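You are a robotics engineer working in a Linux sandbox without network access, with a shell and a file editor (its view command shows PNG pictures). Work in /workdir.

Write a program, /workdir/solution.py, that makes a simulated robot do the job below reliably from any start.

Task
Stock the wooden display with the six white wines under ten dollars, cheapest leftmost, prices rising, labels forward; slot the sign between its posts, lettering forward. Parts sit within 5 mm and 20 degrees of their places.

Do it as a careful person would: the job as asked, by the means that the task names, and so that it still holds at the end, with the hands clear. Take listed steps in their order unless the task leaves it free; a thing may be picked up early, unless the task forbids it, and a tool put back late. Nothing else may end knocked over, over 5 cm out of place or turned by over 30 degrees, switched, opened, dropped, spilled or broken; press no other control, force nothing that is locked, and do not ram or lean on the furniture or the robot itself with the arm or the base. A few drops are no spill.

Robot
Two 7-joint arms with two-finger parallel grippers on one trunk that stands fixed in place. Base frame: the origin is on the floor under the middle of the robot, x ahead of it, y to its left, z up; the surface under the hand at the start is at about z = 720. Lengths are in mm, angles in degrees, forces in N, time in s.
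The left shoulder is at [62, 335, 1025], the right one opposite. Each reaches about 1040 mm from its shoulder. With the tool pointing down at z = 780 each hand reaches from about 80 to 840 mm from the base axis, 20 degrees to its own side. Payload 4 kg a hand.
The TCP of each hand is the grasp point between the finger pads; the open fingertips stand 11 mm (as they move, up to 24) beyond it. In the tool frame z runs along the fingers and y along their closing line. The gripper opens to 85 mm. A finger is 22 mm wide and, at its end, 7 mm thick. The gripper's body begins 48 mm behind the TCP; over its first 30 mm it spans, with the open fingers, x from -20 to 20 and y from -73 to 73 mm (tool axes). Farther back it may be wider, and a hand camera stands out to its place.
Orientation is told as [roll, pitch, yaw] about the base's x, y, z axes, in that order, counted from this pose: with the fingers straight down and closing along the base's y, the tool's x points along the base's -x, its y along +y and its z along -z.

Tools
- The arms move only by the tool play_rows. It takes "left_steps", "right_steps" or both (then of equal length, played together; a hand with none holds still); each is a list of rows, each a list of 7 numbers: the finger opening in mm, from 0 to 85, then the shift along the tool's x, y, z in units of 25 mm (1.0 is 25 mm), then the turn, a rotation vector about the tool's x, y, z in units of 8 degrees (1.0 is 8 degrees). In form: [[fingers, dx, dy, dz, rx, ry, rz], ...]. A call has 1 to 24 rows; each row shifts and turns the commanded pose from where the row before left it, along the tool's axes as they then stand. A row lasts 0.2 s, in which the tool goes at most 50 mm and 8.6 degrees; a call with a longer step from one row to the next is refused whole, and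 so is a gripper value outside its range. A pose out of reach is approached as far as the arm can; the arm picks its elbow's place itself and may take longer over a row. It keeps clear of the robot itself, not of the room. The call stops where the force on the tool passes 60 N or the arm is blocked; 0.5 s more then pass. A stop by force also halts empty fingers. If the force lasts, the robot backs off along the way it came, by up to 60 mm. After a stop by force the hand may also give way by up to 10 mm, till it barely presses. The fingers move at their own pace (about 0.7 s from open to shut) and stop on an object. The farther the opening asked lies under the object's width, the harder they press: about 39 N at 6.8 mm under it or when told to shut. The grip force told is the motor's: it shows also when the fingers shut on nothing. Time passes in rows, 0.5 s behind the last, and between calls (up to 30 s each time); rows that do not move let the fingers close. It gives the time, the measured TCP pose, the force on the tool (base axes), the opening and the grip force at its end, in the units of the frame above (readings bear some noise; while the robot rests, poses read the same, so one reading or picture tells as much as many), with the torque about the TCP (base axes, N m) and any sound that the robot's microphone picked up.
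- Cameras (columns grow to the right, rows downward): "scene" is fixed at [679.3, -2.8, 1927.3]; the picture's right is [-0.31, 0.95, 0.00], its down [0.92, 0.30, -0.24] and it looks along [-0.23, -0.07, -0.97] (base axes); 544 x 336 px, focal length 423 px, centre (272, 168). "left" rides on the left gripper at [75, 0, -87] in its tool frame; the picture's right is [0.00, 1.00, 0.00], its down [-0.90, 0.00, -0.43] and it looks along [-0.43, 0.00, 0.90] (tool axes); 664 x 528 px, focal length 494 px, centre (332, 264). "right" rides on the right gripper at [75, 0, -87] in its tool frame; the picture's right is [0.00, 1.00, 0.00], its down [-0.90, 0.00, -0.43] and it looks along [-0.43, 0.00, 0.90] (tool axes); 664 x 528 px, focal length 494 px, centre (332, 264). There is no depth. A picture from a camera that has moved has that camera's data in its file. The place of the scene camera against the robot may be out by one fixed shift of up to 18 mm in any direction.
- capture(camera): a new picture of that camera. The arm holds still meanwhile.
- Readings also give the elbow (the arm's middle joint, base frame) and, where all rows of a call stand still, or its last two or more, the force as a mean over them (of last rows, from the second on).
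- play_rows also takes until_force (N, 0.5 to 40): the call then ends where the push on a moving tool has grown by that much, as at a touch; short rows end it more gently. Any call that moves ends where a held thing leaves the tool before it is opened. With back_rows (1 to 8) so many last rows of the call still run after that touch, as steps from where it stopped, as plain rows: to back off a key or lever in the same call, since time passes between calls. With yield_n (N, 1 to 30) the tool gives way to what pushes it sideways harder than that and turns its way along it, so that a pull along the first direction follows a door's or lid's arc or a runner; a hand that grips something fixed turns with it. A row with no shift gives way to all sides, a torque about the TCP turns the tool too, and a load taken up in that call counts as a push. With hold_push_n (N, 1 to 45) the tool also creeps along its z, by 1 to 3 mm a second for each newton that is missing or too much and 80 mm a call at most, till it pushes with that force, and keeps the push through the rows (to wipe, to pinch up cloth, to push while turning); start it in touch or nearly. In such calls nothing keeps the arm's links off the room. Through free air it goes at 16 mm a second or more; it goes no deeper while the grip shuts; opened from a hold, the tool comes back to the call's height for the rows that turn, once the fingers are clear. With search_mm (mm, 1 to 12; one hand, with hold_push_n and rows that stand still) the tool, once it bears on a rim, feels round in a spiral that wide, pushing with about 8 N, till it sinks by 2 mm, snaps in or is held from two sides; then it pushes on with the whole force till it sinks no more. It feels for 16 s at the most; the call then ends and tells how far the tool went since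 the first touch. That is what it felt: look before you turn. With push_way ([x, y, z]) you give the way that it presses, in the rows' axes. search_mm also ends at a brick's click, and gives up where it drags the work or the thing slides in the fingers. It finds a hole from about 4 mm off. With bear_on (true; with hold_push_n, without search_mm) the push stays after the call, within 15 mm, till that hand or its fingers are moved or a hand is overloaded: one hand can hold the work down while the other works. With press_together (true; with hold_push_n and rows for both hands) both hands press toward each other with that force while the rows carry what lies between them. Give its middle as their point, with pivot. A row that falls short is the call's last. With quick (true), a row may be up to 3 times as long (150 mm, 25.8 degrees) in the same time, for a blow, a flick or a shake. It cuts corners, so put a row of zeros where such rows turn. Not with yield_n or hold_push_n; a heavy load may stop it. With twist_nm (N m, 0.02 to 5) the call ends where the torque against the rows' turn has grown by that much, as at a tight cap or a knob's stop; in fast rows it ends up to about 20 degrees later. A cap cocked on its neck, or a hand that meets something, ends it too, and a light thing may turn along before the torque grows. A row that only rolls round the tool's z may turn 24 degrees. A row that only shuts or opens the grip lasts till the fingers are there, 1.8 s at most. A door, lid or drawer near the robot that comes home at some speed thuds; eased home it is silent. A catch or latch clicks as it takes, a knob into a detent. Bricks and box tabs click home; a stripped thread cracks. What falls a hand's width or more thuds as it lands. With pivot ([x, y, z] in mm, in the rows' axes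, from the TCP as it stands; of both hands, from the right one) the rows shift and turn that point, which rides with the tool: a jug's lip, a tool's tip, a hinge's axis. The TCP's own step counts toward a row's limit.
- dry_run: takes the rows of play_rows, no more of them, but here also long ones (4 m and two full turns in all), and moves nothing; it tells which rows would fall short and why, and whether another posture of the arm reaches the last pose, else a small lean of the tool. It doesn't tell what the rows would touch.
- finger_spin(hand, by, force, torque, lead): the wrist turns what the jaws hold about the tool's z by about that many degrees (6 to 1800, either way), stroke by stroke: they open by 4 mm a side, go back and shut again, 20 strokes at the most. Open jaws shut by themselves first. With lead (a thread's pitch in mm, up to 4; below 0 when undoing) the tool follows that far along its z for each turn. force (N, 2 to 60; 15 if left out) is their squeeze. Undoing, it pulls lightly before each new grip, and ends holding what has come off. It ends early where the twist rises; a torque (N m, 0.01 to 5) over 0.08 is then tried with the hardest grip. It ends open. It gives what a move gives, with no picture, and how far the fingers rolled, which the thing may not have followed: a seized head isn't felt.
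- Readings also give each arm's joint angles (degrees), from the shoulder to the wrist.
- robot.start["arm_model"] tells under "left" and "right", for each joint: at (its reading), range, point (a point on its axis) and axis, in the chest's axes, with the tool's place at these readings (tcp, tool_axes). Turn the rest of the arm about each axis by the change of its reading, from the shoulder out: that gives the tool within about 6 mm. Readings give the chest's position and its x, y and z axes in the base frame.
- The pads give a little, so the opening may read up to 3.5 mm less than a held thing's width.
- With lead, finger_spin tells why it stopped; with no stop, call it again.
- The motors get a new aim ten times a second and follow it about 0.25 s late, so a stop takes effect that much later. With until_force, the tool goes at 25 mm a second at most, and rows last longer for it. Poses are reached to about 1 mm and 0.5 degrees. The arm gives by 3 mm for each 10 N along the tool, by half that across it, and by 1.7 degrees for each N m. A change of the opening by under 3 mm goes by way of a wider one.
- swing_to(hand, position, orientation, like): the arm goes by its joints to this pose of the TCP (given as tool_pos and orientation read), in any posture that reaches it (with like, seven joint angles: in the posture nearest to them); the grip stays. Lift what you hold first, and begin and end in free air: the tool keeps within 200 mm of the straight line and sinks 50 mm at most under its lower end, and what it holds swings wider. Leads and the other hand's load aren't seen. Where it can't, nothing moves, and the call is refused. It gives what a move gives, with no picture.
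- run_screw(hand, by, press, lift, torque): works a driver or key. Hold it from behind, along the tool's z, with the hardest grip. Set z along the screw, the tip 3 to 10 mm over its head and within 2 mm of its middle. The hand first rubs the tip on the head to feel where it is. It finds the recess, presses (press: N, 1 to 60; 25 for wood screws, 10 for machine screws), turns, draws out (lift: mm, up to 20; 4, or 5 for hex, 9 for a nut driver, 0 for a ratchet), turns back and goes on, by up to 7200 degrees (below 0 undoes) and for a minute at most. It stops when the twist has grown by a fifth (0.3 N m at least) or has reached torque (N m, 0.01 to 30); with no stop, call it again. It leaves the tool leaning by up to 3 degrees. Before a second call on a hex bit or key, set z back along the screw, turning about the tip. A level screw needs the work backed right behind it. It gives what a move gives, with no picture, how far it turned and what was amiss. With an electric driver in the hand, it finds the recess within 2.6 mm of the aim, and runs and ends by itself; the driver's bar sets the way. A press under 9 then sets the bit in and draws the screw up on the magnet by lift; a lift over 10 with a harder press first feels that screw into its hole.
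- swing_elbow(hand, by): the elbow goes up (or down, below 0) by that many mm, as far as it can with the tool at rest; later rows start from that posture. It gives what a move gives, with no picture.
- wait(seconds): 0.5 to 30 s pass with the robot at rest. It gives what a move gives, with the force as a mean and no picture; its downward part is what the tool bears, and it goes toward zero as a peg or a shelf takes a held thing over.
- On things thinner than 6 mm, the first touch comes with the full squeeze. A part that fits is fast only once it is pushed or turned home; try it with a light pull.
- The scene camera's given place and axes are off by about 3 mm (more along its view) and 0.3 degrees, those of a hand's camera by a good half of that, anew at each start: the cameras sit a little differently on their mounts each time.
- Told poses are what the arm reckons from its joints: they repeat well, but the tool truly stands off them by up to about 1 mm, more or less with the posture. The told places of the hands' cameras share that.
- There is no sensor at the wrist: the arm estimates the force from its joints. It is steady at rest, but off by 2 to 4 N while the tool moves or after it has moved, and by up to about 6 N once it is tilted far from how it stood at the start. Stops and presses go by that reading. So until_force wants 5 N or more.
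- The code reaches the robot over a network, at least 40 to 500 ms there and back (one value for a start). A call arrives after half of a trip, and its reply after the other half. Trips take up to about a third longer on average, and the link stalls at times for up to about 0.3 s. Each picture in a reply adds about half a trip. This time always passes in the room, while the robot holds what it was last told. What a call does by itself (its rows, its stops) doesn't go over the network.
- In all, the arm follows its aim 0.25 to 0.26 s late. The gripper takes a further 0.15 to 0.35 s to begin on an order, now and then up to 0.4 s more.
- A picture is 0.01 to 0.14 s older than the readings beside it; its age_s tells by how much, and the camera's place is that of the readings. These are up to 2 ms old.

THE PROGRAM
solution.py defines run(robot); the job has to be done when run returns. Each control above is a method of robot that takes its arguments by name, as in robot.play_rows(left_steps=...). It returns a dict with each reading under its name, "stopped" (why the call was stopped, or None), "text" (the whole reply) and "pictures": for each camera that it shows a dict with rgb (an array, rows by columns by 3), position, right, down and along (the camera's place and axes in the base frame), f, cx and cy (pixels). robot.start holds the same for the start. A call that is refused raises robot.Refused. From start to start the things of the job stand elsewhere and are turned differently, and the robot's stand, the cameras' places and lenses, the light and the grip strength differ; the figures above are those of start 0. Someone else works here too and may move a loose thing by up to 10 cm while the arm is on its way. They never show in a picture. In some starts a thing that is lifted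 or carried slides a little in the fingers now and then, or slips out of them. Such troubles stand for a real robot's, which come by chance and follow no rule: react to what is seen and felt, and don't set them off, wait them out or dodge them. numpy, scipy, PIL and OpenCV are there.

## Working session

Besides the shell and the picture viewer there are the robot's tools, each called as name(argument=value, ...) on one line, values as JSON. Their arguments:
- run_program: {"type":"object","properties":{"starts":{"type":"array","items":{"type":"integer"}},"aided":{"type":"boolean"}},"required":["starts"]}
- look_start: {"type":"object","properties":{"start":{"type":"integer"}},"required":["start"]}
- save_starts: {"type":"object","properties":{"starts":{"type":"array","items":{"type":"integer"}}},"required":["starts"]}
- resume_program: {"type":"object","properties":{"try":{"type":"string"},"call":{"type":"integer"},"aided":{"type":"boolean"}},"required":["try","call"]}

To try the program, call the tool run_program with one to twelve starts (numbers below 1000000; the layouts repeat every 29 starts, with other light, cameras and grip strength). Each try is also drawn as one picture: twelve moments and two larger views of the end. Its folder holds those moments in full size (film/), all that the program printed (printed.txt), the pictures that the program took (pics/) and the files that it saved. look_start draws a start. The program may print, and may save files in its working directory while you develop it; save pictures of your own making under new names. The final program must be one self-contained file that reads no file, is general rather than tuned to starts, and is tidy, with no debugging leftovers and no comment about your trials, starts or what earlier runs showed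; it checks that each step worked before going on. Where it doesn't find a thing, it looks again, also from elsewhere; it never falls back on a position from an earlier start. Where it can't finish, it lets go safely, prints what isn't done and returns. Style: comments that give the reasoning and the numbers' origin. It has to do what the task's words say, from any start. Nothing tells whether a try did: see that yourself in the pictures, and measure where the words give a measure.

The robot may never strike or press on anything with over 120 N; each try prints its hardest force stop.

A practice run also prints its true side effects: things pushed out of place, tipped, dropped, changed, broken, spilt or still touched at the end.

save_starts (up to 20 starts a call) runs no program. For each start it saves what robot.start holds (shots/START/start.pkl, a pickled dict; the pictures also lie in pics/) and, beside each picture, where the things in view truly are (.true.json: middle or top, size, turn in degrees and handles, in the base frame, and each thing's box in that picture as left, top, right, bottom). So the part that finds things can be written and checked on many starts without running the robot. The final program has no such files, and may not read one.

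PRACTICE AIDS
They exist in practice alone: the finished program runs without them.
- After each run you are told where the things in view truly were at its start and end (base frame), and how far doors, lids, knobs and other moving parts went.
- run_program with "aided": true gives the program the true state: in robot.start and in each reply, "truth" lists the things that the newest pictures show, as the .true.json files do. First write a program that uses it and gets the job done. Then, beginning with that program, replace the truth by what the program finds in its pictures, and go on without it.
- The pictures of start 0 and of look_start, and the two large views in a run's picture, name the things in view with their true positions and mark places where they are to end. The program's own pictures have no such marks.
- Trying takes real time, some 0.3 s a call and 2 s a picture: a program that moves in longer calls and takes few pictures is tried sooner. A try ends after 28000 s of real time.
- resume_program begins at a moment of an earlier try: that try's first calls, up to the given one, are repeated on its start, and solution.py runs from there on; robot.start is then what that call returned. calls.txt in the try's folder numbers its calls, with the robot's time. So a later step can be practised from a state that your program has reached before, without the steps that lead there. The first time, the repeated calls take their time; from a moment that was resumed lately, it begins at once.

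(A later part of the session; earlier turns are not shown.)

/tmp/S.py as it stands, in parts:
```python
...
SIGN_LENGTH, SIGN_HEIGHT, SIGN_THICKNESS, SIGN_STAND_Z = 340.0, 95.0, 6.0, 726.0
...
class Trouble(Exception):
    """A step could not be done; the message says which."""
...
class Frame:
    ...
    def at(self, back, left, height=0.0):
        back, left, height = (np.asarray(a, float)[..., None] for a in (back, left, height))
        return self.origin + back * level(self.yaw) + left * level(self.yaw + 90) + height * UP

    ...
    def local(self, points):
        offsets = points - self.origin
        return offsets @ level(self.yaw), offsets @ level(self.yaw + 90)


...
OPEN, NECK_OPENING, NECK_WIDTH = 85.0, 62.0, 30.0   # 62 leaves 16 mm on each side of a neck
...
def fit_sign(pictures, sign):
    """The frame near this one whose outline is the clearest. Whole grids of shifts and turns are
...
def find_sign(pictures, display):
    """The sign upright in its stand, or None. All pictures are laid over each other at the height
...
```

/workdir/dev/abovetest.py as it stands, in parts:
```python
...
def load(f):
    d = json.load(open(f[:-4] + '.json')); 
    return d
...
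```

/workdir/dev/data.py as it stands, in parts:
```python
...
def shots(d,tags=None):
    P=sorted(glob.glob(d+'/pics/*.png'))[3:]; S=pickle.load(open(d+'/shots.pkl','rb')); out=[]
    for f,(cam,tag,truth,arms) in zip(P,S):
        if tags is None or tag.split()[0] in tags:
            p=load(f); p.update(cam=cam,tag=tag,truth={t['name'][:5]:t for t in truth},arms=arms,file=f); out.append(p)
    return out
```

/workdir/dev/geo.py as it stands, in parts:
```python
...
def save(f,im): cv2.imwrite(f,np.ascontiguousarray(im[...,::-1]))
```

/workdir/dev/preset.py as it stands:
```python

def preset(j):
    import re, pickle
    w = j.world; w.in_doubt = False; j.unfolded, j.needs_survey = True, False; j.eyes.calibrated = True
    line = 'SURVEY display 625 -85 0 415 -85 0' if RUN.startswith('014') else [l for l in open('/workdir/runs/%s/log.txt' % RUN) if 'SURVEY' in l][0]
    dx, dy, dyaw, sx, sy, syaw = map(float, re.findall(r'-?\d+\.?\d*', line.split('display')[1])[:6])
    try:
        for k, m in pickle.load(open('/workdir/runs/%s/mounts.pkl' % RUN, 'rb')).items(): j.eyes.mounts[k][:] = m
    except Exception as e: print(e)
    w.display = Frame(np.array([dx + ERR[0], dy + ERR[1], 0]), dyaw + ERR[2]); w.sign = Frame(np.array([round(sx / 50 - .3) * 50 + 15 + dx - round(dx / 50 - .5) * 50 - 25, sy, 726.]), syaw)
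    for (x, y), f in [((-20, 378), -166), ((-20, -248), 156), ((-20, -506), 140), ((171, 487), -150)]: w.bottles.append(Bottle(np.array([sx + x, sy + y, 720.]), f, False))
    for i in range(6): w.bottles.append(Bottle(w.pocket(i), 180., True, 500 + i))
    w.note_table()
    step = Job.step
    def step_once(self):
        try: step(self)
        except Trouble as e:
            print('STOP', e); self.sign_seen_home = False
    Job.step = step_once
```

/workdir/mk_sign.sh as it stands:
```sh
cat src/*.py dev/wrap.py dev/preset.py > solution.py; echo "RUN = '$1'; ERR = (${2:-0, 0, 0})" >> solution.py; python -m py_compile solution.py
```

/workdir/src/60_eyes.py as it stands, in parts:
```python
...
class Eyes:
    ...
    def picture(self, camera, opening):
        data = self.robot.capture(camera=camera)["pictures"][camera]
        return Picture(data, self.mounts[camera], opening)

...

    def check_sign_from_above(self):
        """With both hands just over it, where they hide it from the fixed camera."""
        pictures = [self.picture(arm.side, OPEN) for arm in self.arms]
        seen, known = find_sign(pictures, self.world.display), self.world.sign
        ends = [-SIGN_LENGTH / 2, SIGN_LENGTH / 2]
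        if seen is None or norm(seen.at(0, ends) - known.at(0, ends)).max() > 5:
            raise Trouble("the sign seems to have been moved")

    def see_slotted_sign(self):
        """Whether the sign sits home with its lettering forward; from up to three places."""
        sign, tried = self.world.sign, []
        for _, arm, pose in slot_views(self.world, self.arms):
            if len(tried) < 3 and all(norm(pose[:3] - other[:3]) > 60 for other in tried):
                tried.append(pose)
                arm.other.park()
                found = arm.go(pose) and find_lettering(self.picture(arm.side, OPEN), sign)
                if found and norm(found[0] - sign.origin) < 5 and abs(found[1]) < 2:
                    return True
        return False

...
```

```bash
cd /workdir && python - <<'E'
p='src/60_eyes.py'; s=open(p).read()
old=s[s.index("    def check_sign_from_above(self):"):s.index("    def see_slotted_sign")]
s=s.replace(old,'''    def check_sign_from_above(self):
        """With both hands just over it, where they hide it from the fixed camera. From there its
        place shows well only across its length, which is what matters to the fingers."""
        pictures, known = [self.picture(arm.side, OPEN) for arm in self.arms], self.world.sign
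        seen = find_sign(pictures, self.world.display) or fit_sign(pictures, known)
        if abs(known.local(seen.at(0, [-SIGN_LENGTH / 2, SIGN_LENGTH / 2]))[0]).max() > 6:
            raise Trouble("the sign seems to have been moved")

''')
open(p,'w').write(s)
E
sh mk_sign.sh 023_start8 "2.5,-2,0.3"
```

```text
(no output)
```

resume_program(try="023_start8", call=276, aided=true)

```text
start 8: the program ran to its end; ended at 652 s after 32 calls; force stops 0; side effects: none; picture: runs/040_start8/film.png
truly, at the start (base frame, mm): pinot gris bottle middle [454.0, 421.0, 868.0], turned -43.0 degrees; riesling bottle middle [490.0, -309.0, 868.0], turned 50.0 degrees; chenin blanc bottle middle [706.0, -280.0, 868.0], turned -2.0 degrees; chardonnay bottle middle [433.0, 159.0, 868.0], turned 167.0 degrees; sauvignon blanc bottle middle [334.0, 301.0, 868.0], turned 104.0 degrees; viognier bottle middle [335.0, -326.0, 868.0], turned 86.0 degrees; chalkboard sign middle [315.0, 65.0, 773.0], turned -90.0 degrees; muscadet bottle middle [289.0, -183.0, 868.0], turned -114.0 degrees
truly, at the end (base frame, mm): pinot gris bottle middle [520.0, 290.0, 886.0], turned -90.0 degrees; riesling bottle middle [520.0, 199.0, 886.0], turned -89.0 degrees; chenin blanc bottle middle [519.0, 108.0, 886.0], turned -90.0 degrees; chardonnay bottle middle [519.0, 19.0, 886.0], turned -93.0 degrees; sauvignon blanc bottle middle [519.0, -71.0, 886.0], turned -90.0 degrees; viognier bottle middle [519.0, -161.0, 886.0], turned -90.0 degrees; chalkboard sign middle [601.0, 64.0, 1092.0], turned -90.0 degrees; semillon bottle middle [480.0, 552.0, 868.0], turned -60.0 degrees; merlot bottle middle [289.0, 443.0, 868.0], turned -76.0 degrees
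Done: from the left $5.00, $5.01, $5.02, $5.03, $5.04, $5.05, and the sign is up.
[0 0] SIGN 6 0 [array([314. , 183.3, 809. , -90. ,   3. ,   0. ]), array([314. , -36.7, 809. ,  90. ,  12. ,   0. ])]
[7 583]    find_sign Frame(origin=array([315.6,  43.8, 726. ]), yaw=np.float64(0.2999999999999996))
[11 598]    felt [-213.7 -167.  -211.3  173. ] [244.1 244.1] [-3.  2. -1.  6.] [ 1. -1. -1.  6.]
[12 602]    felt [ -89.8 -170.   -89.1  170. ] [21.  20.9] [-3. -4. -1.  6.] [ 0.  5. -2.  6.]
[12 602]    felt [ -89.8 -170.   -89.1  170. ] [21.  20.9] [-3. -4. -1.  6.] [ 0.  5. -2.  6.]
[13 604]    felt [  29.4 -164.2   28.3  175.5] [ -7.9 -23.8] [-3. -5. -1.  6.] [ 0.  4. -1.  6.]
[14 607]    felt [  74.4 -164.    73.   175.7] [ -8.1 -23.3] [-2. -4. -0.  6.] [ 1.  5. -0.  6.]
[15 610]    felt [  73.5 -165.3   73.7  174.4] [ 6.3 -8.5] [-2. -3. -1.  6.] [-1.  4.  1.  6.]
[16 614]    felt [  73.6 -168.7   73.9  170.8] [ 7.9 -9.3] [-4.  5.  3.  6.] [-1. 13. -1.  6.]
[16 614]    enter_right (0, np.float64(167.73878429412554))
[17 615]    felt [  73.6 -168.6   73.5  171.1] [ 8.  -7.5] [-4.  4.  3.  6.] [-4. 10. -1.  6.]
[18 618]    felt [  73.8 -169.2   75.3  170.8] [8.2 8.7] [-3.  3.  3.  6.] [-8.  8.  0.  6.]
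[18 618]    enter_left [0, 0]
[19 623]    stop feel stopped in row 22 (right hand): the force on the tool changed by as mu
[19 623]    felt [  74.  -169.6   74.9  170.4] [48.5 52.4] [-4.  2. -0.  6.] [-2.  1. -3.  6.]
[20 625]    felt [  73.8 -169.6   74.9  170.4] [54.7 54.7] [-8.  4.  3.  6.] [2. 3. 0. 6.]
[20 625]    insert None
[22 632]    felt [  74.6 -167.1   75.4  172.7] [ -6.9 -20.1] [-1.  0. -1. 85.] [-0. -0. -0. 85.]
[29 645]    find_lettering (array([ 601.5,   62.2, 1044.5]), np.float64(0.25))
[29 645] SEEN True {'name': 'chalkboard sign', 'centre': [601.0, 64.0, 1092.0], 'size': [340.0, 6.0, 95.0], 'yaw': -90.0, 'tilt': 0, 'foot_top_z': [1045.0, 1140.0]}
```

```bash
cd /workdir && ls runs | tr '\n' ' '; echo; grep -n -B22 -A6 "doesn't go into" runs/023_start4/log.txt | head -60 | cut -c1-190; grep -n -B3 -A3 "moved" runs/023_start35/log.txt | head -20 | cut -c1-190; grep -n -B3 -A2 "fell short" runs/023_start13/log.txt | head -12 | cut -c1-190
```

```text
002_start1 003_start0 004_start0 005_start0 006_start0 007_start0 008_start0 008_start1 008_start2 008_start3 008_start4 008_start5 009_start0 010_start0 011_start10 011_start11 011_start16 011_start5 011_start6 011_start7 012_start16 013_start16 014_start5 015_start11 015_start14 015_start17 015_start35 015_start39 015_start42 015_start48 015_start7 016_start35 017_start14 018_start14 019_start14 020_start14 021_start11 022_start2 023_start1 023_start12 023_start13 023_start14 023_start15 023_start18 023_start19 023_start3 023_start35 023_start4 023_start8 023_start9 024_start2 025_start8 026_start8 027_start8 028_start8 029_start8 030_start13 031_start13 032_start5 033_start5 034_start5 035_start5 036_start5 037_start5 038_start5 039_start8 040_start8 
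190-[616 934]    sink 0 at 54 [583. -86. 771.] 29.2 [-1.4 -1.9 -7.2] chard err [ 7.5 -5.8 33.4] f1 tilt 1
191-[618 935]    sink 0 at 54 [584. -84. 777.] 29.2 [ -1.8  -1.1 -13.6] chard err [ 7.6 -4.6 32.9] f2 tilt 0
192-[621 939]    sink 0 at 54 [568. -67. 773.] 29.2 [ 1.8 -1.7 -8.3] chard err [ 1.8  3.1 37.1] f2 tilt 5
193-[623 940]    sink 0 at 54 [566. -65. 780.] 29.2 [  1.3  -1.  -14.3] chard err [ 0.5  4.6 38.2] f2 tilt 5
194-[626 945]    sink 0 at 54 [584. -94. 772.] 29.2 [ 0.1  0.  -8.5] chard err [ 9.1 -8.6 34.1] f2 tilt 1
195-[628 946]    sink 0 at 54 [582. -94. 779.] 29.2 [ -0.3  -0.3 -12.8] chard err [ 8.  -9.3 34.3] f2 tilt 1
196-[631 950]    sink 0 at 54 [567. -71. 773.] 29.2 [ 0.4 -1.1 -7.6] chard err [ 1.5  3.4 37.1] f2 tilt 4
197-[633 951]    sink 0 at 54 [566. -70. 780.] 29.2 [  0.7  -1.  -12.1] chard err [-0.1  4.2 37.1] f2 tilt 4
198-[636 955]    sink 0 at 54 [580. -92. 772.] 29.2 [ 0.3  0.2 -8.3] chard err [ 6.8 -7.1 35.4] f2 tilt 1
199-[638 956]    sink 9.5 at 54 [579. -92. 769.] 29.2 [  0.2   0.4 -12.5] chard err [ 6.9 -7.3 24.5] f2 tilt 1
200-[641 959]    sink 0 at 54 [571. -70. 774.] 29.2 [-0.4 -2.8 -8.8] chard err [ 0.9  2.4 36.5] f2 tilt 3
201-[643 961]    sink 1.0 at 54 [570. -68. 779.] 29.2 [ -0.1  -1.3 -11.6] chard err [-0.2  3.5 36. ] f2 tilt 4
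202-[646 964]    sink 0 at 54 [586. -89. 772.] 29.2 [ 0.3 -1.1 -8.2] chard err [ 9.  -7.5 34.4] f2 tilt 0
203-[648 966]    sink 30.5 at 54 [584. -88. 749.] 29.2 [ -0.8   0.3 -12.3] chard err [ 7.3 -5.7  4.6] f2 tilt 1
204-[652 971]    sink 0 at 54 [564. -69. 795.] 29.2 [ 0.6 -0.3 -8. ] chard err [ 8.5 -6.1 34.6] f2 tilt 1
205-[654 972]    sink 0 at 54 [564. -69. 801.] 29.2 [ -0.7  -0.8 -13.1] chard err [ 7.9 -6.4 33.6] f2 tilt 1
206-[657 976]    sink 10.5 at 54 [580. -93. 784.] 29.2 [-0.6  0.  -7.3] chard err [ 8.2 -5.5 24.2] f2 tilt 1
207-[659 978]    sink 9.0 at 54 [580. -94. 792.] 29.2 [  0.5  -2.6 -12.7] chard err [ 8.3 -7.7 25.2] f2 tilt 1
208-[662 981]    sink 0.0 at 54 [568. -64. 794.] 29.2 [ 1.1 -1.2 -8.9] chard err [ 6.5 -3.2 34.4] f1 tilt 1
209-[664 983]    sink 10.0 at 54 [568. -64. 791.] 29.2 [ -0.3  -1.3 -12.2] chard err [ 6.4 -2.7 24.8] f2 tilt 1
210-[667 987]    sink 11.0 at 54 [586. -91. 783.] 29.2 [ 0.8 -0.9 -8.8] chard err [ 6.5 -4.3 24.2] f2 tilt 1
211-[669 989]    sink 8.0 at 54 [585. -92. 793.] 29.2 [ -1.1  -0.7 -13.2] chard err [ 5.1 -3.9 25.5] f2 tilt 1
212:[669 989]    raised in stand_at the bottle for $8.49 at (724, 321) doesn't go into its place
213-[670 989]    sink 0 at 54 [585. -92. 801.] 29.2 [ -1.1  -0.7 -13.2] chard err [ 6.1 -3.9 33.5] f2 tilt 1
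214-[671 991]    stop run stopped in row 2 (left hand): the force on the tool changed by as much as was asked; the commanded pose now li
215-[673 993]    sink 10.5 at 53 [591. -86. 784.] 29.2 [-0.6 -0.7 -9.6] chard err [ 5.6 -3.7 23.8] f0 tilt 0
216-[674 995]    stop run stopped in row 2 (left hand): the force on the tool changed by as much as was asked; the commanded pose now li
217-[676 998]    sink 9.5 at 53 [600. -86. 785.] 29.2 [ -0.2  -0.2 -10.8] chard err [ 4.9 -4.1 25.3] f-3 tilt 1
218-[677 999]    stop run stopped in row 1 (left hand): the force on the tool changed by as much as was asked; the commanded pose now li
--
231-[706 1050]    sink 15.0 at 26 [739. 166. 795.] 29.2 [ -0.7  -1.9 -12.5] chard err [ 4.2  6.4 25.2] f-104 tilt 1
232-[708 1056]    sink 1.5 at 16 [728. 284. 790.] 29.2 [ -0.4  -0.4 -12.3] chard err [ 7.3  7.4 38.4] f-94 tilt 1
233-[712 1062]    sink 34.5 at 6 [725. 322. 745.] 29.2 [ -0.3  -0.1 -11.2] chard err [5.8 0.1 5.3] f-24 tilt 0
234-[715 1066]    sink 12.5 at 0 [725. 320. 801.] 29.2 [ -0.5  -1.3 -11.4] chard err [ 3.7 -5.  26.9] f6 tilt 0
235-[718 1071]    sink 12.5 at 0 [725. 321. 746.] 29.2 [ 0.6 -0.5 -8. ] chard err [ 4.2 -5.4 26. ] f6 tilt 0
236-[720 1072]    sink 11.5 at 0 [725. 322. 754.] 29.2 [ -0.3  -0.9 -13.8] chard err [ 5.4 -6.  26.5] f6 tilt 0
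237-[724 1076]    sink 14.0 at 0 [724. 324. 745.] 29.2 [-1.3 -1.7 -7.7] chard err [ 4.6 -5.6 24.7] f6 tilt 0
238-[726 1078]    sink 13.5 at 0 [723. 324. 752.] 29.2 [  0.8  -0.4 -13. ] chard err [ 3.8 -5.4 24.8] f6 tilt 0
239-[730 1084]    sink 12.0 at 0 [727. 316. 746.] 29.2 [ 1.2  0.1 -9.1] chard err [ 4.5 -5.3 26.4] f6 tilt 0
240-[732 1085]    sink 13.0 at 0 [725. 317. 752.] 29.2 [  0.6   0.4 -12.3] chard err [ 4.4 -5.4 26.4] f6 tilt 0
241-[736 1091]    sink 12.5 at 0 [721. 328. 746.] 29.2 [ 0.3 -1.5 -9.5] chard err [ 4.3 -6.4 26.1] f6 tilt 0
242-[738 1092]    sink 11.5 at 0 [720. 328. 753.] 29.2 [ -0.5  -1.3 -11.8] chard err [ 4.6 -7.4 26. ] f6 tilt 0
243-[742 1097]    sink 12.5 at 0 [728. 314. 746.] 29.2 [-1.1 -0.7 -8. ] chard err [ 4.1 -5.7 26.1] f6 tilt 0
244-[744 1098]    sink 0 at 0 [728. 313. 764.] 29.2 [  0.1  -1.9 -12.7] chard err [ 4.8 -8.4 37.4] f6 tilt 0
245-[747 1102]    sink 12.5 at 0 [718. 333. 746.] 29.2 [ 0.1 -0.4 -8.5] chard err [ 4.5 -5.5 25.9] f6 tilt 0
246-[749 1103]    sink 0 at 0 [718. 332. 765.] 29.2 [ -0.3  -1.1 -11.4] chard err [ 4.4 -7.8 37.9] f6 tilt 0
247-[752 1106]    sink 13.0 at 0 [731. 312. 745.] 29.2 [ 0.  -0.4 -8.6] chard err [ 4.8 -5.2 25.4] f6 tilt 0
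248-[754 1108]    sink 0.0 at 0 [731. 310. 764.] 29.2 [ -0.8  -1.2 -12.8] chard err [ 5.  -6.5 37. ] f6 tilt 0
249-[757 1112]    sink 13.5 at 0 [724. 321. 745.] 29.2 [-1.  -1.6 -8.2] chard err [ 3.5 -6.  25.2] f6 tilt 0
250-[759 1113]    sink 35.0 at 0 [723. 322. 731.] 29.2 [  0.2   0.6 -11.6] chard err [ 3.9 -5.1  4.6] f6 tilt 0
251-[762 1120]    stood [-1.5  3.2  3.6]
252-[763 1121]    stop run stopped in row 3 (left hand): the force on the tool changed by as much as was asked; the commanded pose now li
253:[766 1126]    raised in run the bottle for $8.49 at (724, 321) doesn't go into its place
254-[814 1185] SURVEY display [574.8 -34.4] -0.02 sign [235.3 134.5] -6.93 10
255-[814 1185]      the bottle for $6.99 at (796, -403) facing -50 True riesl err [-0.4 -0.2  0. ] f5 tilt 0
256-[814 1185]      the bottle for $12.49 at (536, 456) facing -150 True semil? err [0.4 0.8 0. ] f0 tilt 0
257-[814 1185]      the bottle for $8.99 at (575, -167) facing -180 True sauvi err [0.4 0.6 0. ] f0 tilt 0
258-[814 1185]      the bottle for $10.99 at (345, -285) facing 158 True musca? err [0.9 0.9 0. ] f2 tilt 0
259-[814 1185]      the bottle at (345, 346) facing -164 False merlo? err [0.6 0.9 0. ] f2 tilt 0
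68-[243 403]    stood [-0.   0.   0.2]
69-[246 407]    close [1.1 2. ] chard err [ 0.9 -0.5  0. ] f2 tilt 0
70-[246 407] MOVE the bottle for $6.99 at (482, -215) right [ 482. -215.  983.  160.   15.    0.] -> [ 575.   49. 1041.   76.   15.    0.] cost 964 25
71:[247 407]    raised in check_unmoved the bottle for $7.49 at (576, -41) seems to have been moved
72:[247 407]    raised in run the bottle for $7.49 at (576, -41) seems to have been moved
73-[295 467] SURVEY display [575.3 -85.6] 0.05 sign [236.6 698.7] 85.72 10
74-[295 467]      the bottle for $8.99 at (740, 272) facing 130 True sauvi err [0.4 0.3 0. ] f-1 tilt 0
75-[295 467]      the bottle for $10.99 at (346, -336) facing 158 True musca? err [ 1.  -0.2  0. ] f2 tilt 0
16-[80 164] TAG the bottle for $12.49 at (484, 454) 1.56 semil
17-[90 182] TAG the bottle for $7.49 at (431, -537) 1.86 cheni
18-[103 209] TAG the bottle for $6.99 at (728, -360) 1.80 riesl
19:[112 234]    raised in read_tag the right arm didn't get through: the hand fell short of its aim
20-[158 305] SURVEY display [524.2 -35.9] 0.01 sign [314.3 -35.6] 0.08 10
21-[158 305]      the bottle for $6.99 at (728, -360) facing 164 True riesl err [ 0.3 -1.3  0. ] f0 tilt 0
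```

```bash
cd /workdir && cat src/30_plan.py src/42_bottle.py
```

```text
# ---------------------------------------------------------------------------------------------
# Planning a bottle's move
# ---------------------------------------------------------------------------------------------

GRIP_HEIGHT = BOTTLE_HEIGHT - 33.0      # the pads lie just under the lip, the palm 15 mm over it
GRIP_TILTS = (0.0, 15.0, 30.0, 45.0, 60.0)
HEADING_STEP = 5.0
HEADINGS = np.arange(-180.0, 180.0, HEADING_STEP)

# A bottle is carried just over whatever lies below it. It still clears that after sliding a
# little, and if it slips further it lands softly, with its lip still between the fingers.
CARRY_LOW, CARRY_HIGH = TABLE_Z + 25.0, RIM_Z + 18.0


def carry_height(world, feet):
    """High from 85 mm off the display or the sign's stand: a radius, and as much again to climb."""
    near = np.minimum(world.off_display(feet), world.off_sign(feet)) < 85
    return np.where(near, CARRY_HIGH, CARRY_LOW)


@dataclass
class Move:
    """One grip of a bottle: the tool's poses from lifting it to holding it over its goal."""
    arm: Arm
    grip: np.ndarray
    carry: np.ndarray
    goal: np.ndarray
    facing: float
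    cost: float


class Ways:
    """Cheapest ways from one cell to all the others, over a grid of tolls."""

    def __init__(self, toll, start):
        self.shape = toll.shape
        index = np.pad(np.arange(toll.size).reshape(toll.shape), 2, constant_values=-1)
        tolls, links = np.append(toll, np.inf), []
        for step in ((0, 1), (1, 0), (1, 1), (1, -1), (1, 2), (2, 1), (1, -2), (2, -1)):
            here, there = index.ravel(), np.roll(index, step, (0, 1)).ravel()
            price = (tolls[here] + tolls[there]) / 2 * np.hypot(*step)
            links.append(np.array([price, here, there])[:, np.isfinite(price)])
        price, here, there = np.hstack(links)
        graph = sparse.csr_matrix((price, (here.astype(int), there.astype(int))), (toll.size,) * 2)
        costs, self.before = dijkstra(graph, False, np.ravel_multi_index(start, self.shape), True)
        self.costs = costs.reshape(self.shape)

    def cells_to(self, goal):
        cells = [np.ravel_multi_index(goal, self.shape)]
        while self.before[cells[-1]] >= 0:
            cells.append(self.before[cells[-1]])
        return np.unravel_index(cells[::-1], self.shape)


def rounded(way, passes):
    """The way with its corners rounded and its ends kept."""
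    way = np.array(way, float)
    for _ in range(passes):
        way[1:-1] = (way[:-2] + way[1:-1] + way[2:]) / 3
    return way


class FloorMap:
    """Cheapest ways for a bottle that is carried low, among the other things, from one place."""

    CELL = 7.5                          # divides the pockets' pitch: a lane's middle is on the grid

    def __init__(self, world, obstacles, start):
        self.world, self.start = world, start
        self.backs, self.lefts = self.CELL * np.arange(-48, 56), self.CELL * np.arange(-84, 85)
        self.points = world.display.at(self.backs[:, None], self.lefts[None, :], TABLE_Z)
        room = obstacles.room_beside(self.points, BODY_RADIUS)
        # Narrow places cost more, which centres the way in them. So do the display and the table's
        # surroundings, where a bottle that slipped might land on an edge.
        unsafe = (world.off_display(self.points) < 40) | ~world.over_table(self.points)
        toll = 1 + (25 / np.maximum(room, 1)) ** 2 + 2.0 * unsafe
        toll[room < 2] = np.inf
        toll[self.cell(start)] = min(toll[self.cell(start)], 1e3)
        self.ways = Ways(toll * self.CELL, self.cell(start))

    def cell(self, point):
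        back, left = self.world.display.local(point)
        return np.argmin(abs(self.backs - back)), np.argmin(abs(self.lefts - left))

    def cost(self, point):
        return self.ways.costs[self.cell(point)]

    def way(self, goal):
        """Feet about 10 mm apart from the start to the goal."""
        feet = np.vstack([self.start, self.points[self.ways.cells_to(self.cell(goal))][1:-1], goal])
        feet = densify(make_pose(feet * [1, 1, 0], 0, 0), 10.0, 1.0)[:, :3]
        feet[:, 2] = carry_height(self.world, feet)
        return rounded(feet, 3)


class Mover:
    """Plans moves of one bottle among the others as they now stand."""

    def __init__(self, world, arms, bottle, least_room=5.0, least_ease=0.0):
        self.world, self.arms, self.bottle = world, arms, bottle
        self.least_room, self.least_ease = least_room, least_ease
        self.things = world.obstacles(without=bottle)
        self.obstacles = {arm: arm.obstacles(bottle, arm.other.home()) for arm in arms}
        self.maps, self.ratings = {}, {}

    def floor_map(self, foot):
        if tuple(foot) not in self.maps:
            self.maps[tuple(foot)] = FloorMap(self.world, self.things, foot)
        return self.maps[tuple(foot)]

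    def penalty(self, room, ease):
        """Infinite where it can't be done; nothing from 25 mm of room and 12 degrees of ease on."""
        penalty = 12 * np.maximum(25 - room, 0) + 8 * np.maximum(12 - ease, 0)
        return np.where((room >= self.least_room) & (ease >= self.least_ease), penalty, np.inf)

    def rating(self, arm, foot, tilt):
        """For each heading, the penalty of coming to, gripping and lifting a bottle at that foot."""
        key = (arm, tuple(foot), tilt)
        if key not in self.ratings:
            grips = make_pose(foot + GRIP_HEIGHT * UP, HEADINGS, tilt)
            poses = np.array([grips, backed_off(grips, APPROACH / 2), backed_off(grips, APPROACH),
                              shifted(grips, (carry_height(self.world, foot) - foot[2]) * UP)])
            room, ease = arm.margins(poses, self.obstacles[arm], NECK_OPENING, BOTTLE_WEIGHT)
            self.ratings[key] = self.penalty(room.min(0), ease.min(0))
            for failed_arm, failed in self.bottle.failed_grips:
                alike = norm((grips - failed)[:, [0, 1, 4]]) + abs(wrap(HEADINGS - failed[3])) < 25
                self.ratings[key] += 500 * alike * (failed_arm is arm)
        return self.ratings[key]

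    def grips(self, start, goal, turn):
        """(penalty, arm, tilt, heading) of the grips that work at both ends, the best first."""
        found = []
        for arm, tilt in itertools.product(self.arms, GRIP_TILTS):
            at_goal = np.roll(self.rating(arm, goal, tilt), -round(turn / HEADING_STEP))
            both = self.rating(arm, start, tilt) + at_goal
            both += 0.3 * (abs(HEADINGS) + abs(wrap(HEADINGS + turn))) + 0.5 * tilt
            found += [(both[k], arm, tilt, HEADINGS[k])
                      for k in np.argsort(both)[:12:3] if np.isfinite(both[k])]
        return sorted(found, key=lambda grip: grip[0])

    def plan(self, start, facing, goal, new_facing):
        """The best Move that does it in one grip, or None.

        The floor map gives the bottle's way. Where along it the hand turns is a second search,
        over the steps of that way and the turn made so far, up to a full turn either way.
        """
        least_turn = wrap(new_facing - facing)
        grips = self.grips(start, goal, least_turn)
        if not grips or not np.isfinite(self.floor_map(start).cost(goal)):
            return None
        feet = self.floor_map(start).way(goal)
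        count = len(HEADINGS)
        turns = np.arange(-count, count + 1)
        tags = tag_middles(feet[:, None] + 125 * UP, facing + turns * HEADING_STEP)
        tag_penalty = self.penalty(self.things.room_beside(tags, 11).min(-1) + 3, 90)
        hand_penalty, best = {}, None
        for grip_penalty, arm, tilt, heading in grips:
            if best is not None and grip_penalty >= best.cost:
                break
            if (arm, tilt) not in hand_penalty:
                poses = make_pose(feet[:, None] + GRIP_HEIGHT * UP, HEADINGS, tilt)
                hand_penalty[arm, tilt] = self.penalty(
                    *arm.margins(poses, self.obstacles[arm], NECK_WIDTH, BOTTLE_WEIGHT))
            columns = (np.searchsorted(HEADINGS, heading) + turns) % count
            penalty = np.maximum(hand_penalty[arm, tilt][:, columns], tag_penalty)
            ways = Ways(1 + penalty / 20, (0, count))
            ends = np.flatnonzero(turns % count == round(least_turn / HEADING_STEP) % count)
            end = ends[np.argmin(ways.costs[-1, ends])]
            if not np.isfinite(ways.costs[-1, end]):
                continue
            steps, columns = ways.cells_to((len(feet) - 1, end))
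            cost = grip_penalty + penalty[steps, columns].max() + 0.2 * HEADING_STEP * abs(turns[end])
            if best is None or cost < best.cost:
                headings = heading + turns[columns] * HEADING_STEP
                headings += np.linspace(0, wrap(heading + least_turn - headings[-1]), len(steps))
                carry = rounded(make_pose(feet[steps] + GRIP_HEIGHT * UP, headings, tilt), 2)
                grip = make_pose(start + GRIP_HEIGHT * UP, heading, tilt)
                best = Move(arm, grip, carry, goal, wrap(new_facing), float(cost))
        if best is not None:
            best.cost += self.floor_map(start).cost(goal)
        return best

    def plan_from_here(self, goal, new_facing):
        return self.plan(self.bottle.foot, self.bottle.facing, goal, new_facing)

    def rest_spots(self):
        """Free places on the table where the bottle could be stood, with its own place first."""
        spots = self.floor_map(self.bottle.foot).points[3::6, 2::6].reshape(-1, 3)
        free = ((self.things.room_beside(spots, TAG_REACH) > 15)
                & (self.world.off_display(spots) > BODY_RADIUS + 18)
                & (self.world.off_sign(spots) > BODY_RADIUS + 45) & self.world.over_table(spots))
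        return ([] if self.bottle.in_pocket else [self.bottle.foot]) + list(spots[free])

    def plan_by_rest_spot(self, goal, new_facing):
        """The first of two grips: to a spot and a turn from which one more grip does the rest."""
        here, there = self.floor_map(self.bottle.foot), self.floor_map(goal)
        options = []
        for spot in self.rest_spots():
            turned = []
            for facing in new_facing + np.arange(-180, 180, 30):
                first = self.grips(self.bottle.foot, spot, wrap(facing - self.bottle.facing))
                second = self.grips(spot, goal, wrap(new_facing - facing)) if first else []
                if second:
                    cost = first[0][0] + second[0][0] + here.cost(spot) + there.cost(spot)
                    turned.append((cost, spot, facing))
            options += sorted(turned, key=lambda option: option[0])[:3]
        for _, spot, facing in sorted(options, key=lambda option: option[0]):
            move = self.plan_from_here(spot, facing)
            if move is not None and self.plan(spot, facing, goal, new_facing) is not None:
                return move
        return None

    def plan_to_show_tag(self):
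        """A turn, on the spot or elsewhere, after which a camera can see the tag well."""
        here, options = self.floor_map(self.bottle.foot), []
        for spot, turn in itertools.product(self.rest_spots(), np.arange(-180, 180, 30)):
            grips = self.grips(self.bottle.foot, spot, turn)
            if grips and (turn or here.cost(spot)):
                options.append((grips[0][0] + here.cost(spot), spot, self.bottle.facing + turn))
        for _, spot, facing in sorted(options, key=lambda option: option[0])[:60]:
            views = tag_views(self.world, self.arms, self.bottle, spot, facing)
            move = self.plan_from_here(spot, facing) if views and views[0][0] > 1 else None
            if move is not None:
                return move
        return None


# ---------------------------------------------------------------------------------------------
# What a picture tells of a bottle
# ---------------------------------------------------------------------------------------------

# One half of the string that carries the tag, from the knot to the back of the neck: degrees from
# the label, distance from the axis, height over the foot. Unlike the label it shows from above.
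STRING = np.array([(0, 38, 200.5), (15, 34.5, 204), (45, 29.5, 209), (75, 23, 216),
                   (105, 19, 221), (180, 17, 228)])
FACINGS = np.arange(-180.0, 180.0, 2.0)

# The tags' handwriting, traced from them: each character's width and its pen stroke as x, y, x,
# y, ... in tenths of a millimetre, y downward. The pen is 23 wide; every price is 32.5 mm long.
PEN_STROKES = {
    "$": (87, [65, 17, 34, 21, 20, 37, 67, 77, 64, 87, 28, 103, 12, 87, 30, 104, 59, 4]),
    ".": (34, [11, 90, 16, 96]),
    "0": (69, [47, 14, 27, 27, 9, 72, 22, 95, 43, 85, 63, 37, 58, 17, 47, 14]),
    "1": (40, [27, 16, 11, 93]),
    "2": (81, [24, 25, 46, 14, 62, 25, 51, 51, 7, 87, 17, 94, 61, 86]),
    "3": (74, [22, 20, 45, 13, 60, 25, 34, 52, 56, 68, 46, 90, 22, 96, 8, 85]),
    "4": (76, [40, 13, 20, 37, 12, 57, 20, 65, 58, 63, 61, 38, 45, 96]),
    "5": (69, [64, 12, 32, 16, 20, 39, 53, 71, 37, 91, 19, 96, 0, 87]),
    "6": (76, [53, 13, 25, 40, 3, 82, 20, 95, 43, 87, 60, 66, 34, 48]),
    "7": (65, [21, 15, 55, 16, 60, 25, 17, 94]),
    "8": (82, [17, 32, 43, 14, 70, 17, 71, 30, 13, 83, 30, 96, 56, 83, 58, 72, 16, 32]),
    "9": (71, [50, 58, 26, 58, 14, 43, 27, 19, 48, 13, 56, 38, 41, 93])}


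def clear_of_neck(picture, foot, points):
    """Whether the camera sees these points of a bottle's shoulder past its neck."""
    rays = (picture.eye - points) / (picture.eye - points)[..., 2:]
    offsets, slopes = (points - foot)[..., :2], rays[..., :2]
    rise = -np.sum(offsets * slopes, -1) / np.maximum(np.sum(slopes ** 2, -1), 1e-6)
    rise = np.clip(rise, 0, foot[2] + BOTTLE_HEIGHT - points[..., 2])
    return picture.shows(points) & (norm(offsets + rise[..., None] * slopes) > 17.5)


def string_scores(picture, foot):
    """For each of FACINGS, how much of a thin white line runs where the string then would."""
    angles = np.arange(6.0, 110.0, 4.0)
    radii, heights = (np.interp(angles, STRING[:, 0], STRING[:, k])[:, None] for k in (1, 2))
    around = FACINGS[:, None, None] + np.array([angles, -angles])
    points = foot + radii * level(around) + heights * UP
    across = unit(np.cross(np.gradient(points, axis=2), points - picture.eye))
    # The glass lets hardly any blue through, so the string stands out most in the weakest colour.
    tones = picture.tones(points + np.array([-2.6, -0.6, 0.6, 2.6])[:, None, None, None, None] * across)
    tones = tones.min(-1)
    ridge = np.maximum(tones[1], tones[2]) - np.maximum(tones[0], tones[3])
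    return np.mean(np.clip(ridge / 0.3, 0, 1) * clear_of_neck(picture, foot, points), (1, 2))


def find_facing(sights):
    """Bearing of the label, and by how much it beats every bearing over 30 degrees from it.

    A bottle's string leads by about 0.5 in each picture, anything else by under 0.2 in all.
    """
    scores = sum(string_scores(sight.picture, sight.foot) for sight in sights)
    scores = ndimage.gaussian_filter1d(scores, 1.0, mode="wrap")
    facing = FACINGS[np.argmax(scores)]
    return facing, scores.max() - scores[abs(wrap(FACINGS - facing)) > 30].max()


def is_white(sights):
    """A white wine shines yellow through the glass. At its shoulder, red and green exceed blue by
    over 0.24 of the picture's brightness; at a red wine's by under 0.16."""
    yellows = []
    for sight in sights:
        points = sight.foot + 29 * level(FACINGS) + 203 * UP
        points = points[clear_of_neck(sight.picture, sight.foot, points)]
        yellows += list(sight.picture.colours(points) @ [0.5, 0.5, -1] / sight.picture.brightness)
    return np.median(yellows) > 0.2


def written(text):
    """The text as ink, at four pixels a millimetre."""
    starts = np.cumsum([0] + [PEN_STROKES[character][0] for character in text])
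    scale = 325 / starts[-1]
    ink = np.zeros((300, 700), np.uint8)
    for start, character in zip(starts, text):
        points = np.reshape(PEN_STROKES[character][1], (-1, 2)) + [start - starts[-1] / 2, -55]
        points = np.rint(points * scale * [2, 2.1] + [350, 150]).astype(np.int32)
        cv2.polylines(ink, [points], False, 255, round(46 * scale))
    return cv2.resize(np.float32(ink), (140, 60), interpolation=cv2.INTER_AREA)


def read_price(picture, foot, facing):
    """The price in cents and how sure that is, or (None, 0).

    The tag is redrawn as seen from the front. A guess is written out, stretched onto the ink and
    improved digit by digit. It is the surer, the worse the next best reading fits than itself.
    """
    middle, right, up, _ = tag_frame(foot, facing)
    points = (middle + np.arange(-28, 28, 0.25)[:, None] * right
              + np.arange(22, -18, -0.25)[:, None, None] * up)
    grey = picture.colours(points).mean(-1)
    paper = cv2.morphologyEx(cv2.GaussianBlur(grey, None, 1.0), cv2.MORPH_CLOSE, np.ones((25, 25)))
    ink = np.float32(np.clip((paper - grey) / (paper + 10), 0, 1) * picture.shows(points))
    fits = {}

    def misfit(text, warp):
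        if text not in fits:
            try:
                pattern = cv2.GaussianBlur(written(text), None, 1.2)
                likeness, warp = cv2.findTransformECC(pattern, ink, warp.copy(), cv2.MOTION_AFFINE,
                                                      (3, 20, 1e-4), None, 3)
            except cv2.error:           # nothing like it there
                likeness = 0.0
            fits[text] = (1 - likeness, warp)
        return fits[text][0]

    for text in ("$8.88", "$18.88"):
        match = cv2.matchTemplate(ink, cv2.GaussianBlur(written(text), None, 3), cv2.TM_CCOEFF_NORMED)
        x, y = cv2.minMaxLoc(match)[3]
        warp = np.float32([[1, 0, x], [0, 1, y]])
        for place in [k for k, character in enumerate(text) if character.isdigit()] * 2:
            text = min((text[:place] + digit + text[place + 1:] for digit in "0123456789"),
                       key=lambda guess: misfit(guess, warp))
            warp = fits[text][1]
    best, second = sorted(fits, key=lambda text: fits[text][0])[:2]
    if fits[best][0] > 0.2:
        return None, 0.0
    return int(best[1:].replace(".", "")), fits[second][0] / fits[best][0] - 1


def find_sink(picture, top, heading):
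    """How far the cap of a held bottle lies under that top; good to 3 mm.

    Only a part of the disc may show, and then it looks much the same whether it has sunk or come
    nearer. But the neck stays near the pads' middle, so only small shifts are tried.
    """
    sinks, shifts = np.arange(-5.0, 40.0, 0.5), np.linspace(-2.5, 2.5, 11)
    offsets = (-sinks[:, None, None, None] * UP + shifts[:, None, None] * level(heading)
               + np.linspace(-1.5, 1.5, 7)[:, None] * level(heading + 90))
    spokes = level(np.arange(0.0, 360.0, 8.0))
    points = top + offsets[..., None, :] + DISC_RADIUS * spokes
    step = picture.tones(points + 0.35 * spokes) - picture.tones(points - 0.35 * spokes)
    step -= 0.5 * step.mean(-1, keepdims=True)
    shown = picture.shows(points, 6)
    score = norm(np.sum(step * shown[..., None], -2)) / (shown.sum(-1) + 8)
    return sinks[np.argmax(score.max((1, 2)))]
```

```bash
cd /workdir && grep -n "MOVE the bottle for \$8.49" -A22 runs/023_start4/log.txt | head -40 | cut -c1-150; python - <<'E'
from PIL import Image
W=Image.new('RGB',(664*3,528*2))
for i,f in enumerate([616,618,621,648,664,735]):
    import glob
    g=glob.glob(f'runs/023_start4/pics/{f:03d}_*.png') or glob.glob(f'runs/023_start4/pics/{f+1:03d}_*.png')
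    print(g)
    if g: W.paste(Image.open(g[0]),((i%3)*664,(i//3)*528))
W.save('/tmp/a.png')
E
```

```text
125:[461 750] MOVE the bottle for $8.49 at (725, 322) left [725. 322. 983. -55.  30.   0.] -> [ 575.  -79. 1041.  -61.   30.    0.] cost 1466 55
126-[465 761]    close [0.7 8. ] chard err [0.4 0.3 0. ] f-2 tilt 0
127:[466 761] MOVE the bottle for $8.49 at (724, 321) left [724. 321. 983. -60.  30.   0.] -> [ 575.  -79. 1041.  -58.   30.    0.] cost 1470 55
128-[469 764]    close [0.4 4. ] chard err [0.3 0.1 0. ] f2 tilt 0
129-[472 770]    took 29.2 [0.6 0.5 0. ]
130-[474 772]    sink 25.0 at 0 [723. 320. 752.] 29.2 [  0.5  -0.6 -13. ] chard err [ 3.5 -1.4  5.1] f4 tilt 1
131-[477 777]    sink 24.0 at 10 [725. 323. 778.] 29.2 [  0.3   0.1 -13.2] chard err [5.  3.6 5.2] f-47 tilt 0
132-[481 785]    sink 8.5 at 20 [726. 258. 793.] 29.2 [ -0.3  -0.5 -13.2] chard err [ 1.1  4.  23. ] f-121 tilt 1
133-[483 793]    sink 8.0 at 30 [741. 126. 778.] 29.2 [ -1.6  -0.5 -13. ] chard err [ 4.2  4.5 22.5] f-83 tilt 1
134-[485 799]    sink 27.5 at 40 [734.  -2. 759.] 29.2 [ -1.3   1.7 -12.1] chard err [3.5 1.2 4.9] f-33 tilt 1
135-[488 808]    sink 0 at 50 [648. -76. 806.] 29.2 [ -0.8  -0.4 -11.5] chard err [ 5.  -1.9 31.4] f-18 tilt 0
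136-[489 810]    stop run stopped in row 2 (left hand): the force on the tool changed by as much as was asked; the commanded pose now li
137-[491 812]    sink 7.5 at 51 [637. -77. 784.] 29.2 [-0.4 -0.8 -7.2] chard err [ 4.6 -2.  23.5] f-14 tilt 1
138-[492 814]    stop run stopped in row 2 (left hand): the force on the tool changed by as much as was asked; the commanded pose now li
139-[494 816]    sink 0 at 51 [631. -78. 792.] 29.2 [ -0.9  -0.5 -10.5] chard err [ 5.3 -1.7 32.7] f-11 tilt 2
140-[495 818]    stop run stopped in row 1 (left hand): the force on the tool changed by as much as was asked; the commanded pose now li
141-[497 820]    sink 0 at 52 [630. -78. 792.] 29.2 [  0.6  -0.8 -10.3] chard err [ 5.8 -1.5 32.7] f-9 tilt 3
142-[498 822]    stop run stopped in row 2 (left hand): the force on the tool changed by as much as was asked; the commanded pose now li
143-[500 824]    sink 10.0 at 52 [624. -78. 782.] 29.2 [-1.3 -0.9 -9.1] chard err [ 6.7 -1.3 24. ] f-7 tilt 3
144-[501 826]    stop run stopped in row 2 (left hand): the force on the tool changed by as much as was asked; the commanded pose now li
145-[503 828]    sink 8.5 at 53 [598. -79. 783.] 29.2 [-1.7 -1.6 -9.5] chard err [ 4.  -1.6 23.6] f-2 tilt 2
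146-[504 830]    stop run stopped in row 1 (left hand): the force on the tool changed by as much as was asked; the commanded pose now li
147-[507 834]    sink 9.0 at 54 [588. -78. 782.] 29.2 [-0.5 -1.4 -2.2] chard err [ 4.7 -1.4 22.7] f1 tilt 2
148-[511 840]    sink 0 at 54 [576. -81. 770.] 29.2 [-0.5 -0.6 -8. ] chard err [ 4.8 -3.2 32.6] f1 tilt 2
149-[513 841]    sink 8.0 at 54 [574. -80. 768.] 29.2 [ -1.   -1.4 -14. ] chard err [ 3.8 -2.1 23.7] f1 tilt 1
--
286:[867 1301] MOVE the bottle for $8.49 at (719, 331) left [719. 331. 983. -25.  15.   0.] -> [ 417.   26. 1008.    5.   15.    0.] cost 646 49
287-[871 1316]    close [0.3 0. ] chard err [0.7 1.3 0. ] f4 tilt 0
288-[874 1322]    took 30.4 [-1.6 -0.8 -0.5]
289-[876 1324]    sink 0 at 0 [717. 329. 744.] 30.4 [  2.3   1.2 -12.1] chard err [-0.7 -1.3  0. ] f4 tilt 0
290-[878 1329]    sink 0.0 at 10 [621. 332. 780.] 30.4 [  2.3   0.7 -12.5] chard err [1.1 0.7 0.7] f3 tilt 0
291-[880 1335]    sink 0 at 20 [526. 312. 777.] 30.4 [  2.8   0.2 -10.9] chard err [1.1 1.  0.1] f4 tilt 0
292-[882 1340]    sink 0 at 30 [448. 251. 777.] 30.4 [  2.    0.9 -10.2] chard err [ 1.1 -1.3  0.4] f4 tilt 0
293-[884 1345]    sink 0 at 40 [412. 163. 745.] 30.4 [  1.8   1.5 -11.5] chard err [1.2 0.5 0.6] f4 tilt 0
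294-[886 1352]    sink 0 at 48 [418.  27. 746.] 30.4 [  1.2   0.5 -12.7] chard err [0.8 0.9 0.9] f-26 tilt 0
295-[888 1355]    stood [-0.5  0.1  0.5]
296-[891 1358]    close [1.1 0. ] chard err [0.4 0.8 0. ] f4 tilt 0
297:[891 1358] MOVE the bottle for $8.49 at (418, 25) right [418.  25. 983. -10.   0.   0.] -> [ 575.  -79. 1041.  -40.    0.    0.] cost 608 18
298-[898 1369]    close [0.8 4. ] chard err [0.3 0.4 0. ] f0 tilt 0
299-[901 1375]    took 29.6 [-0.4 -1.2 -0.4]
['runs/023_start4/pics/617_left.png']
[]
['runs/023_start4/pics/622_left.png']
[]
[]
[]
```

View /tmp/a.png

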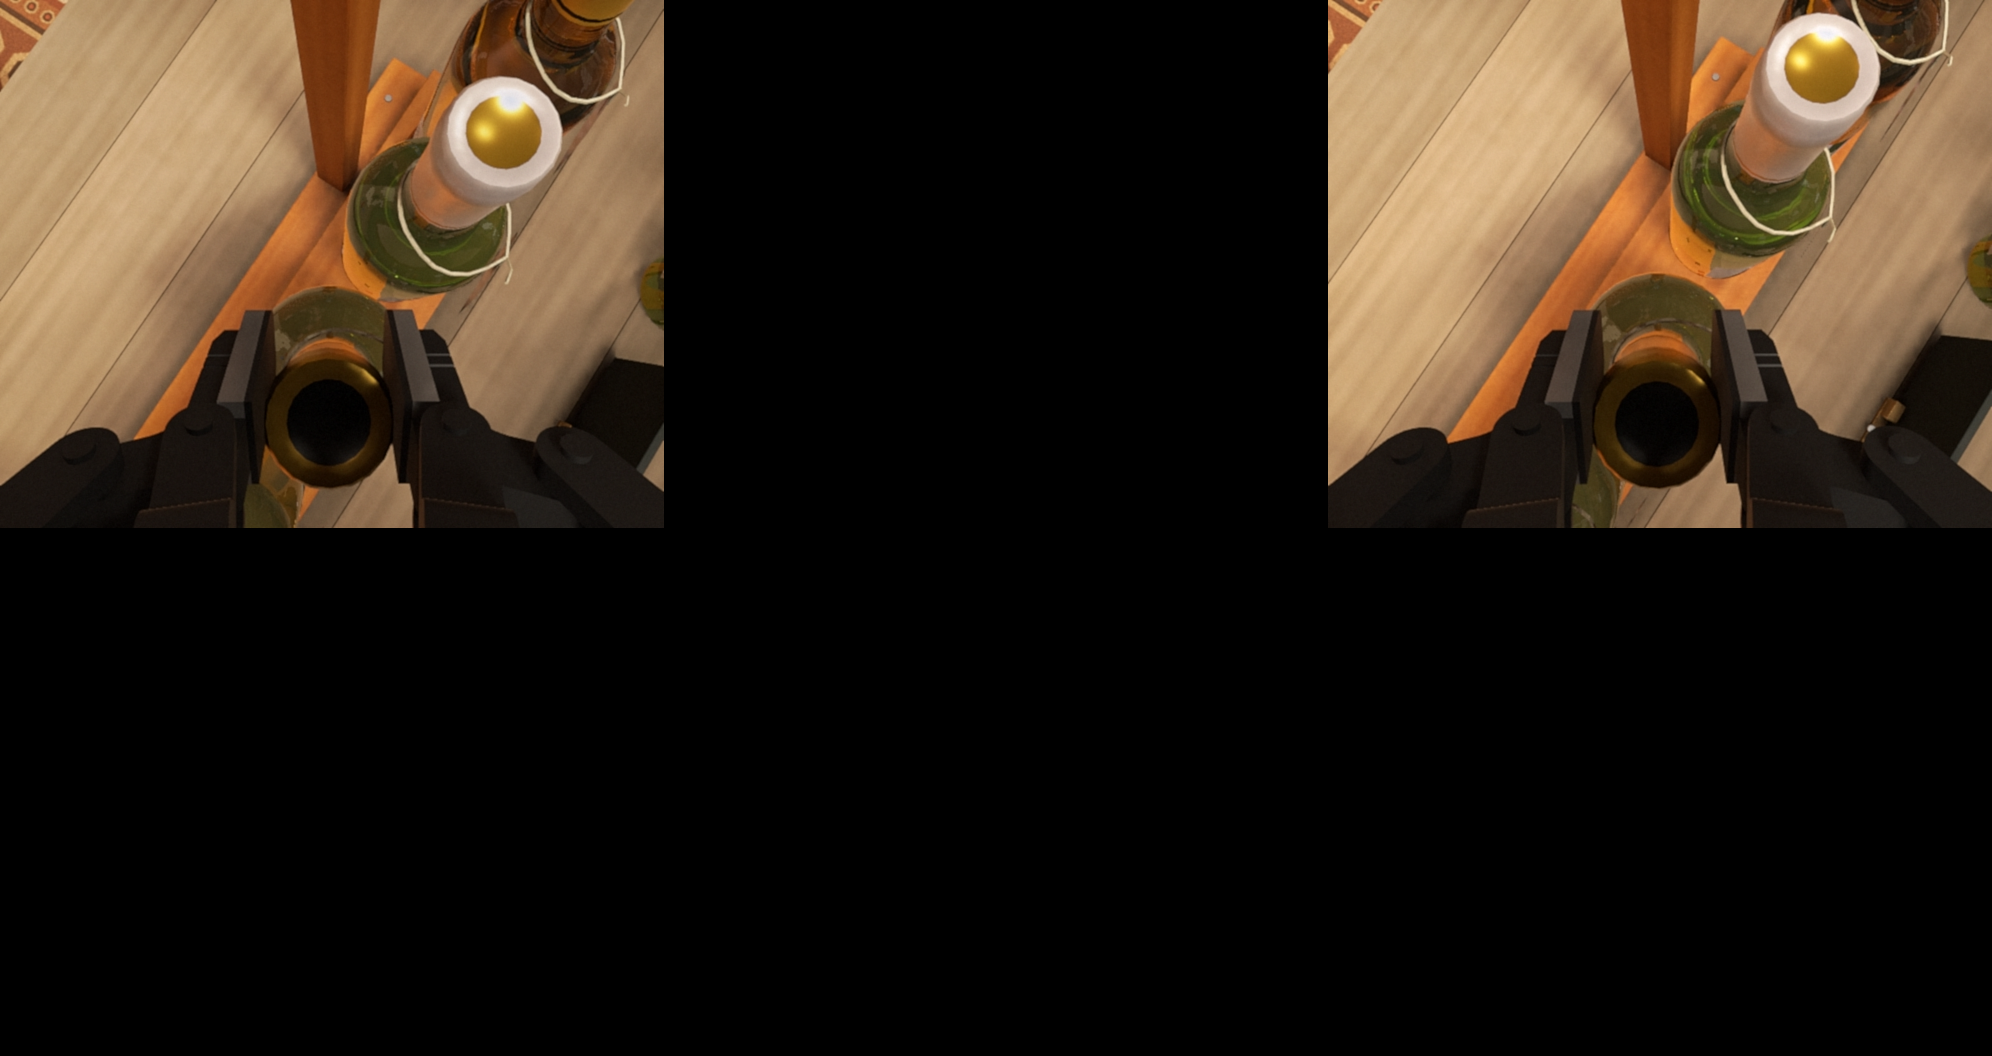

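```bash
cd /workdir && ls dev; grep -l find_sink dev/*; cat dev/sinktest.py 2>/dev/null | head -50; python - <<'E'
import pickle,glob
for r in sorted(glob.glob('runs/0[12]*')):
    try: s=pickle.load(open(r+'/shots.pkl','rb'))
    except Exception as e: continue
    n=sum(x[1]=='look_at_sink' for x in s)
    if n: print(r[5:],n,len(s),len(glob.glob(r+'/pics/*.png')),len(s[0]),end=' | ')
E
```

```text
__pycache__
abovetest.py
aided_job.py
both.sh
capdata.py
capstat.py
data.py
exp_pivot.py
exp_sign.py
exp_sign2.py
exp_swing.py
explib.py
geo.py
iksim.py
load.py
mont.py
preset.py
signtest.py
simplan.py
simrobot.py
survtest.py
survtest2.py
t_block.py
t_elbow.py
t_x.py
vis.py
white.py
wrap.py
022_start2 33 144 147 4 | 023_start1 32 138 141 4 | 023_start12 30 145 148 4 | 023_start13 35 256 259 4 | 023_start15 31 131 134 4 | 023_start18 29 114 117 4 | 023_start19 32 116 119 4 | 023_start3 24 107 110 4 | 023_start35 28 175 178 4 | 023_start4 146 428 431 4 | 023_start8 30 166 169 4 | 023_start9 30 117 120 4 | grep: dev/__pycache__: Is a directory
```

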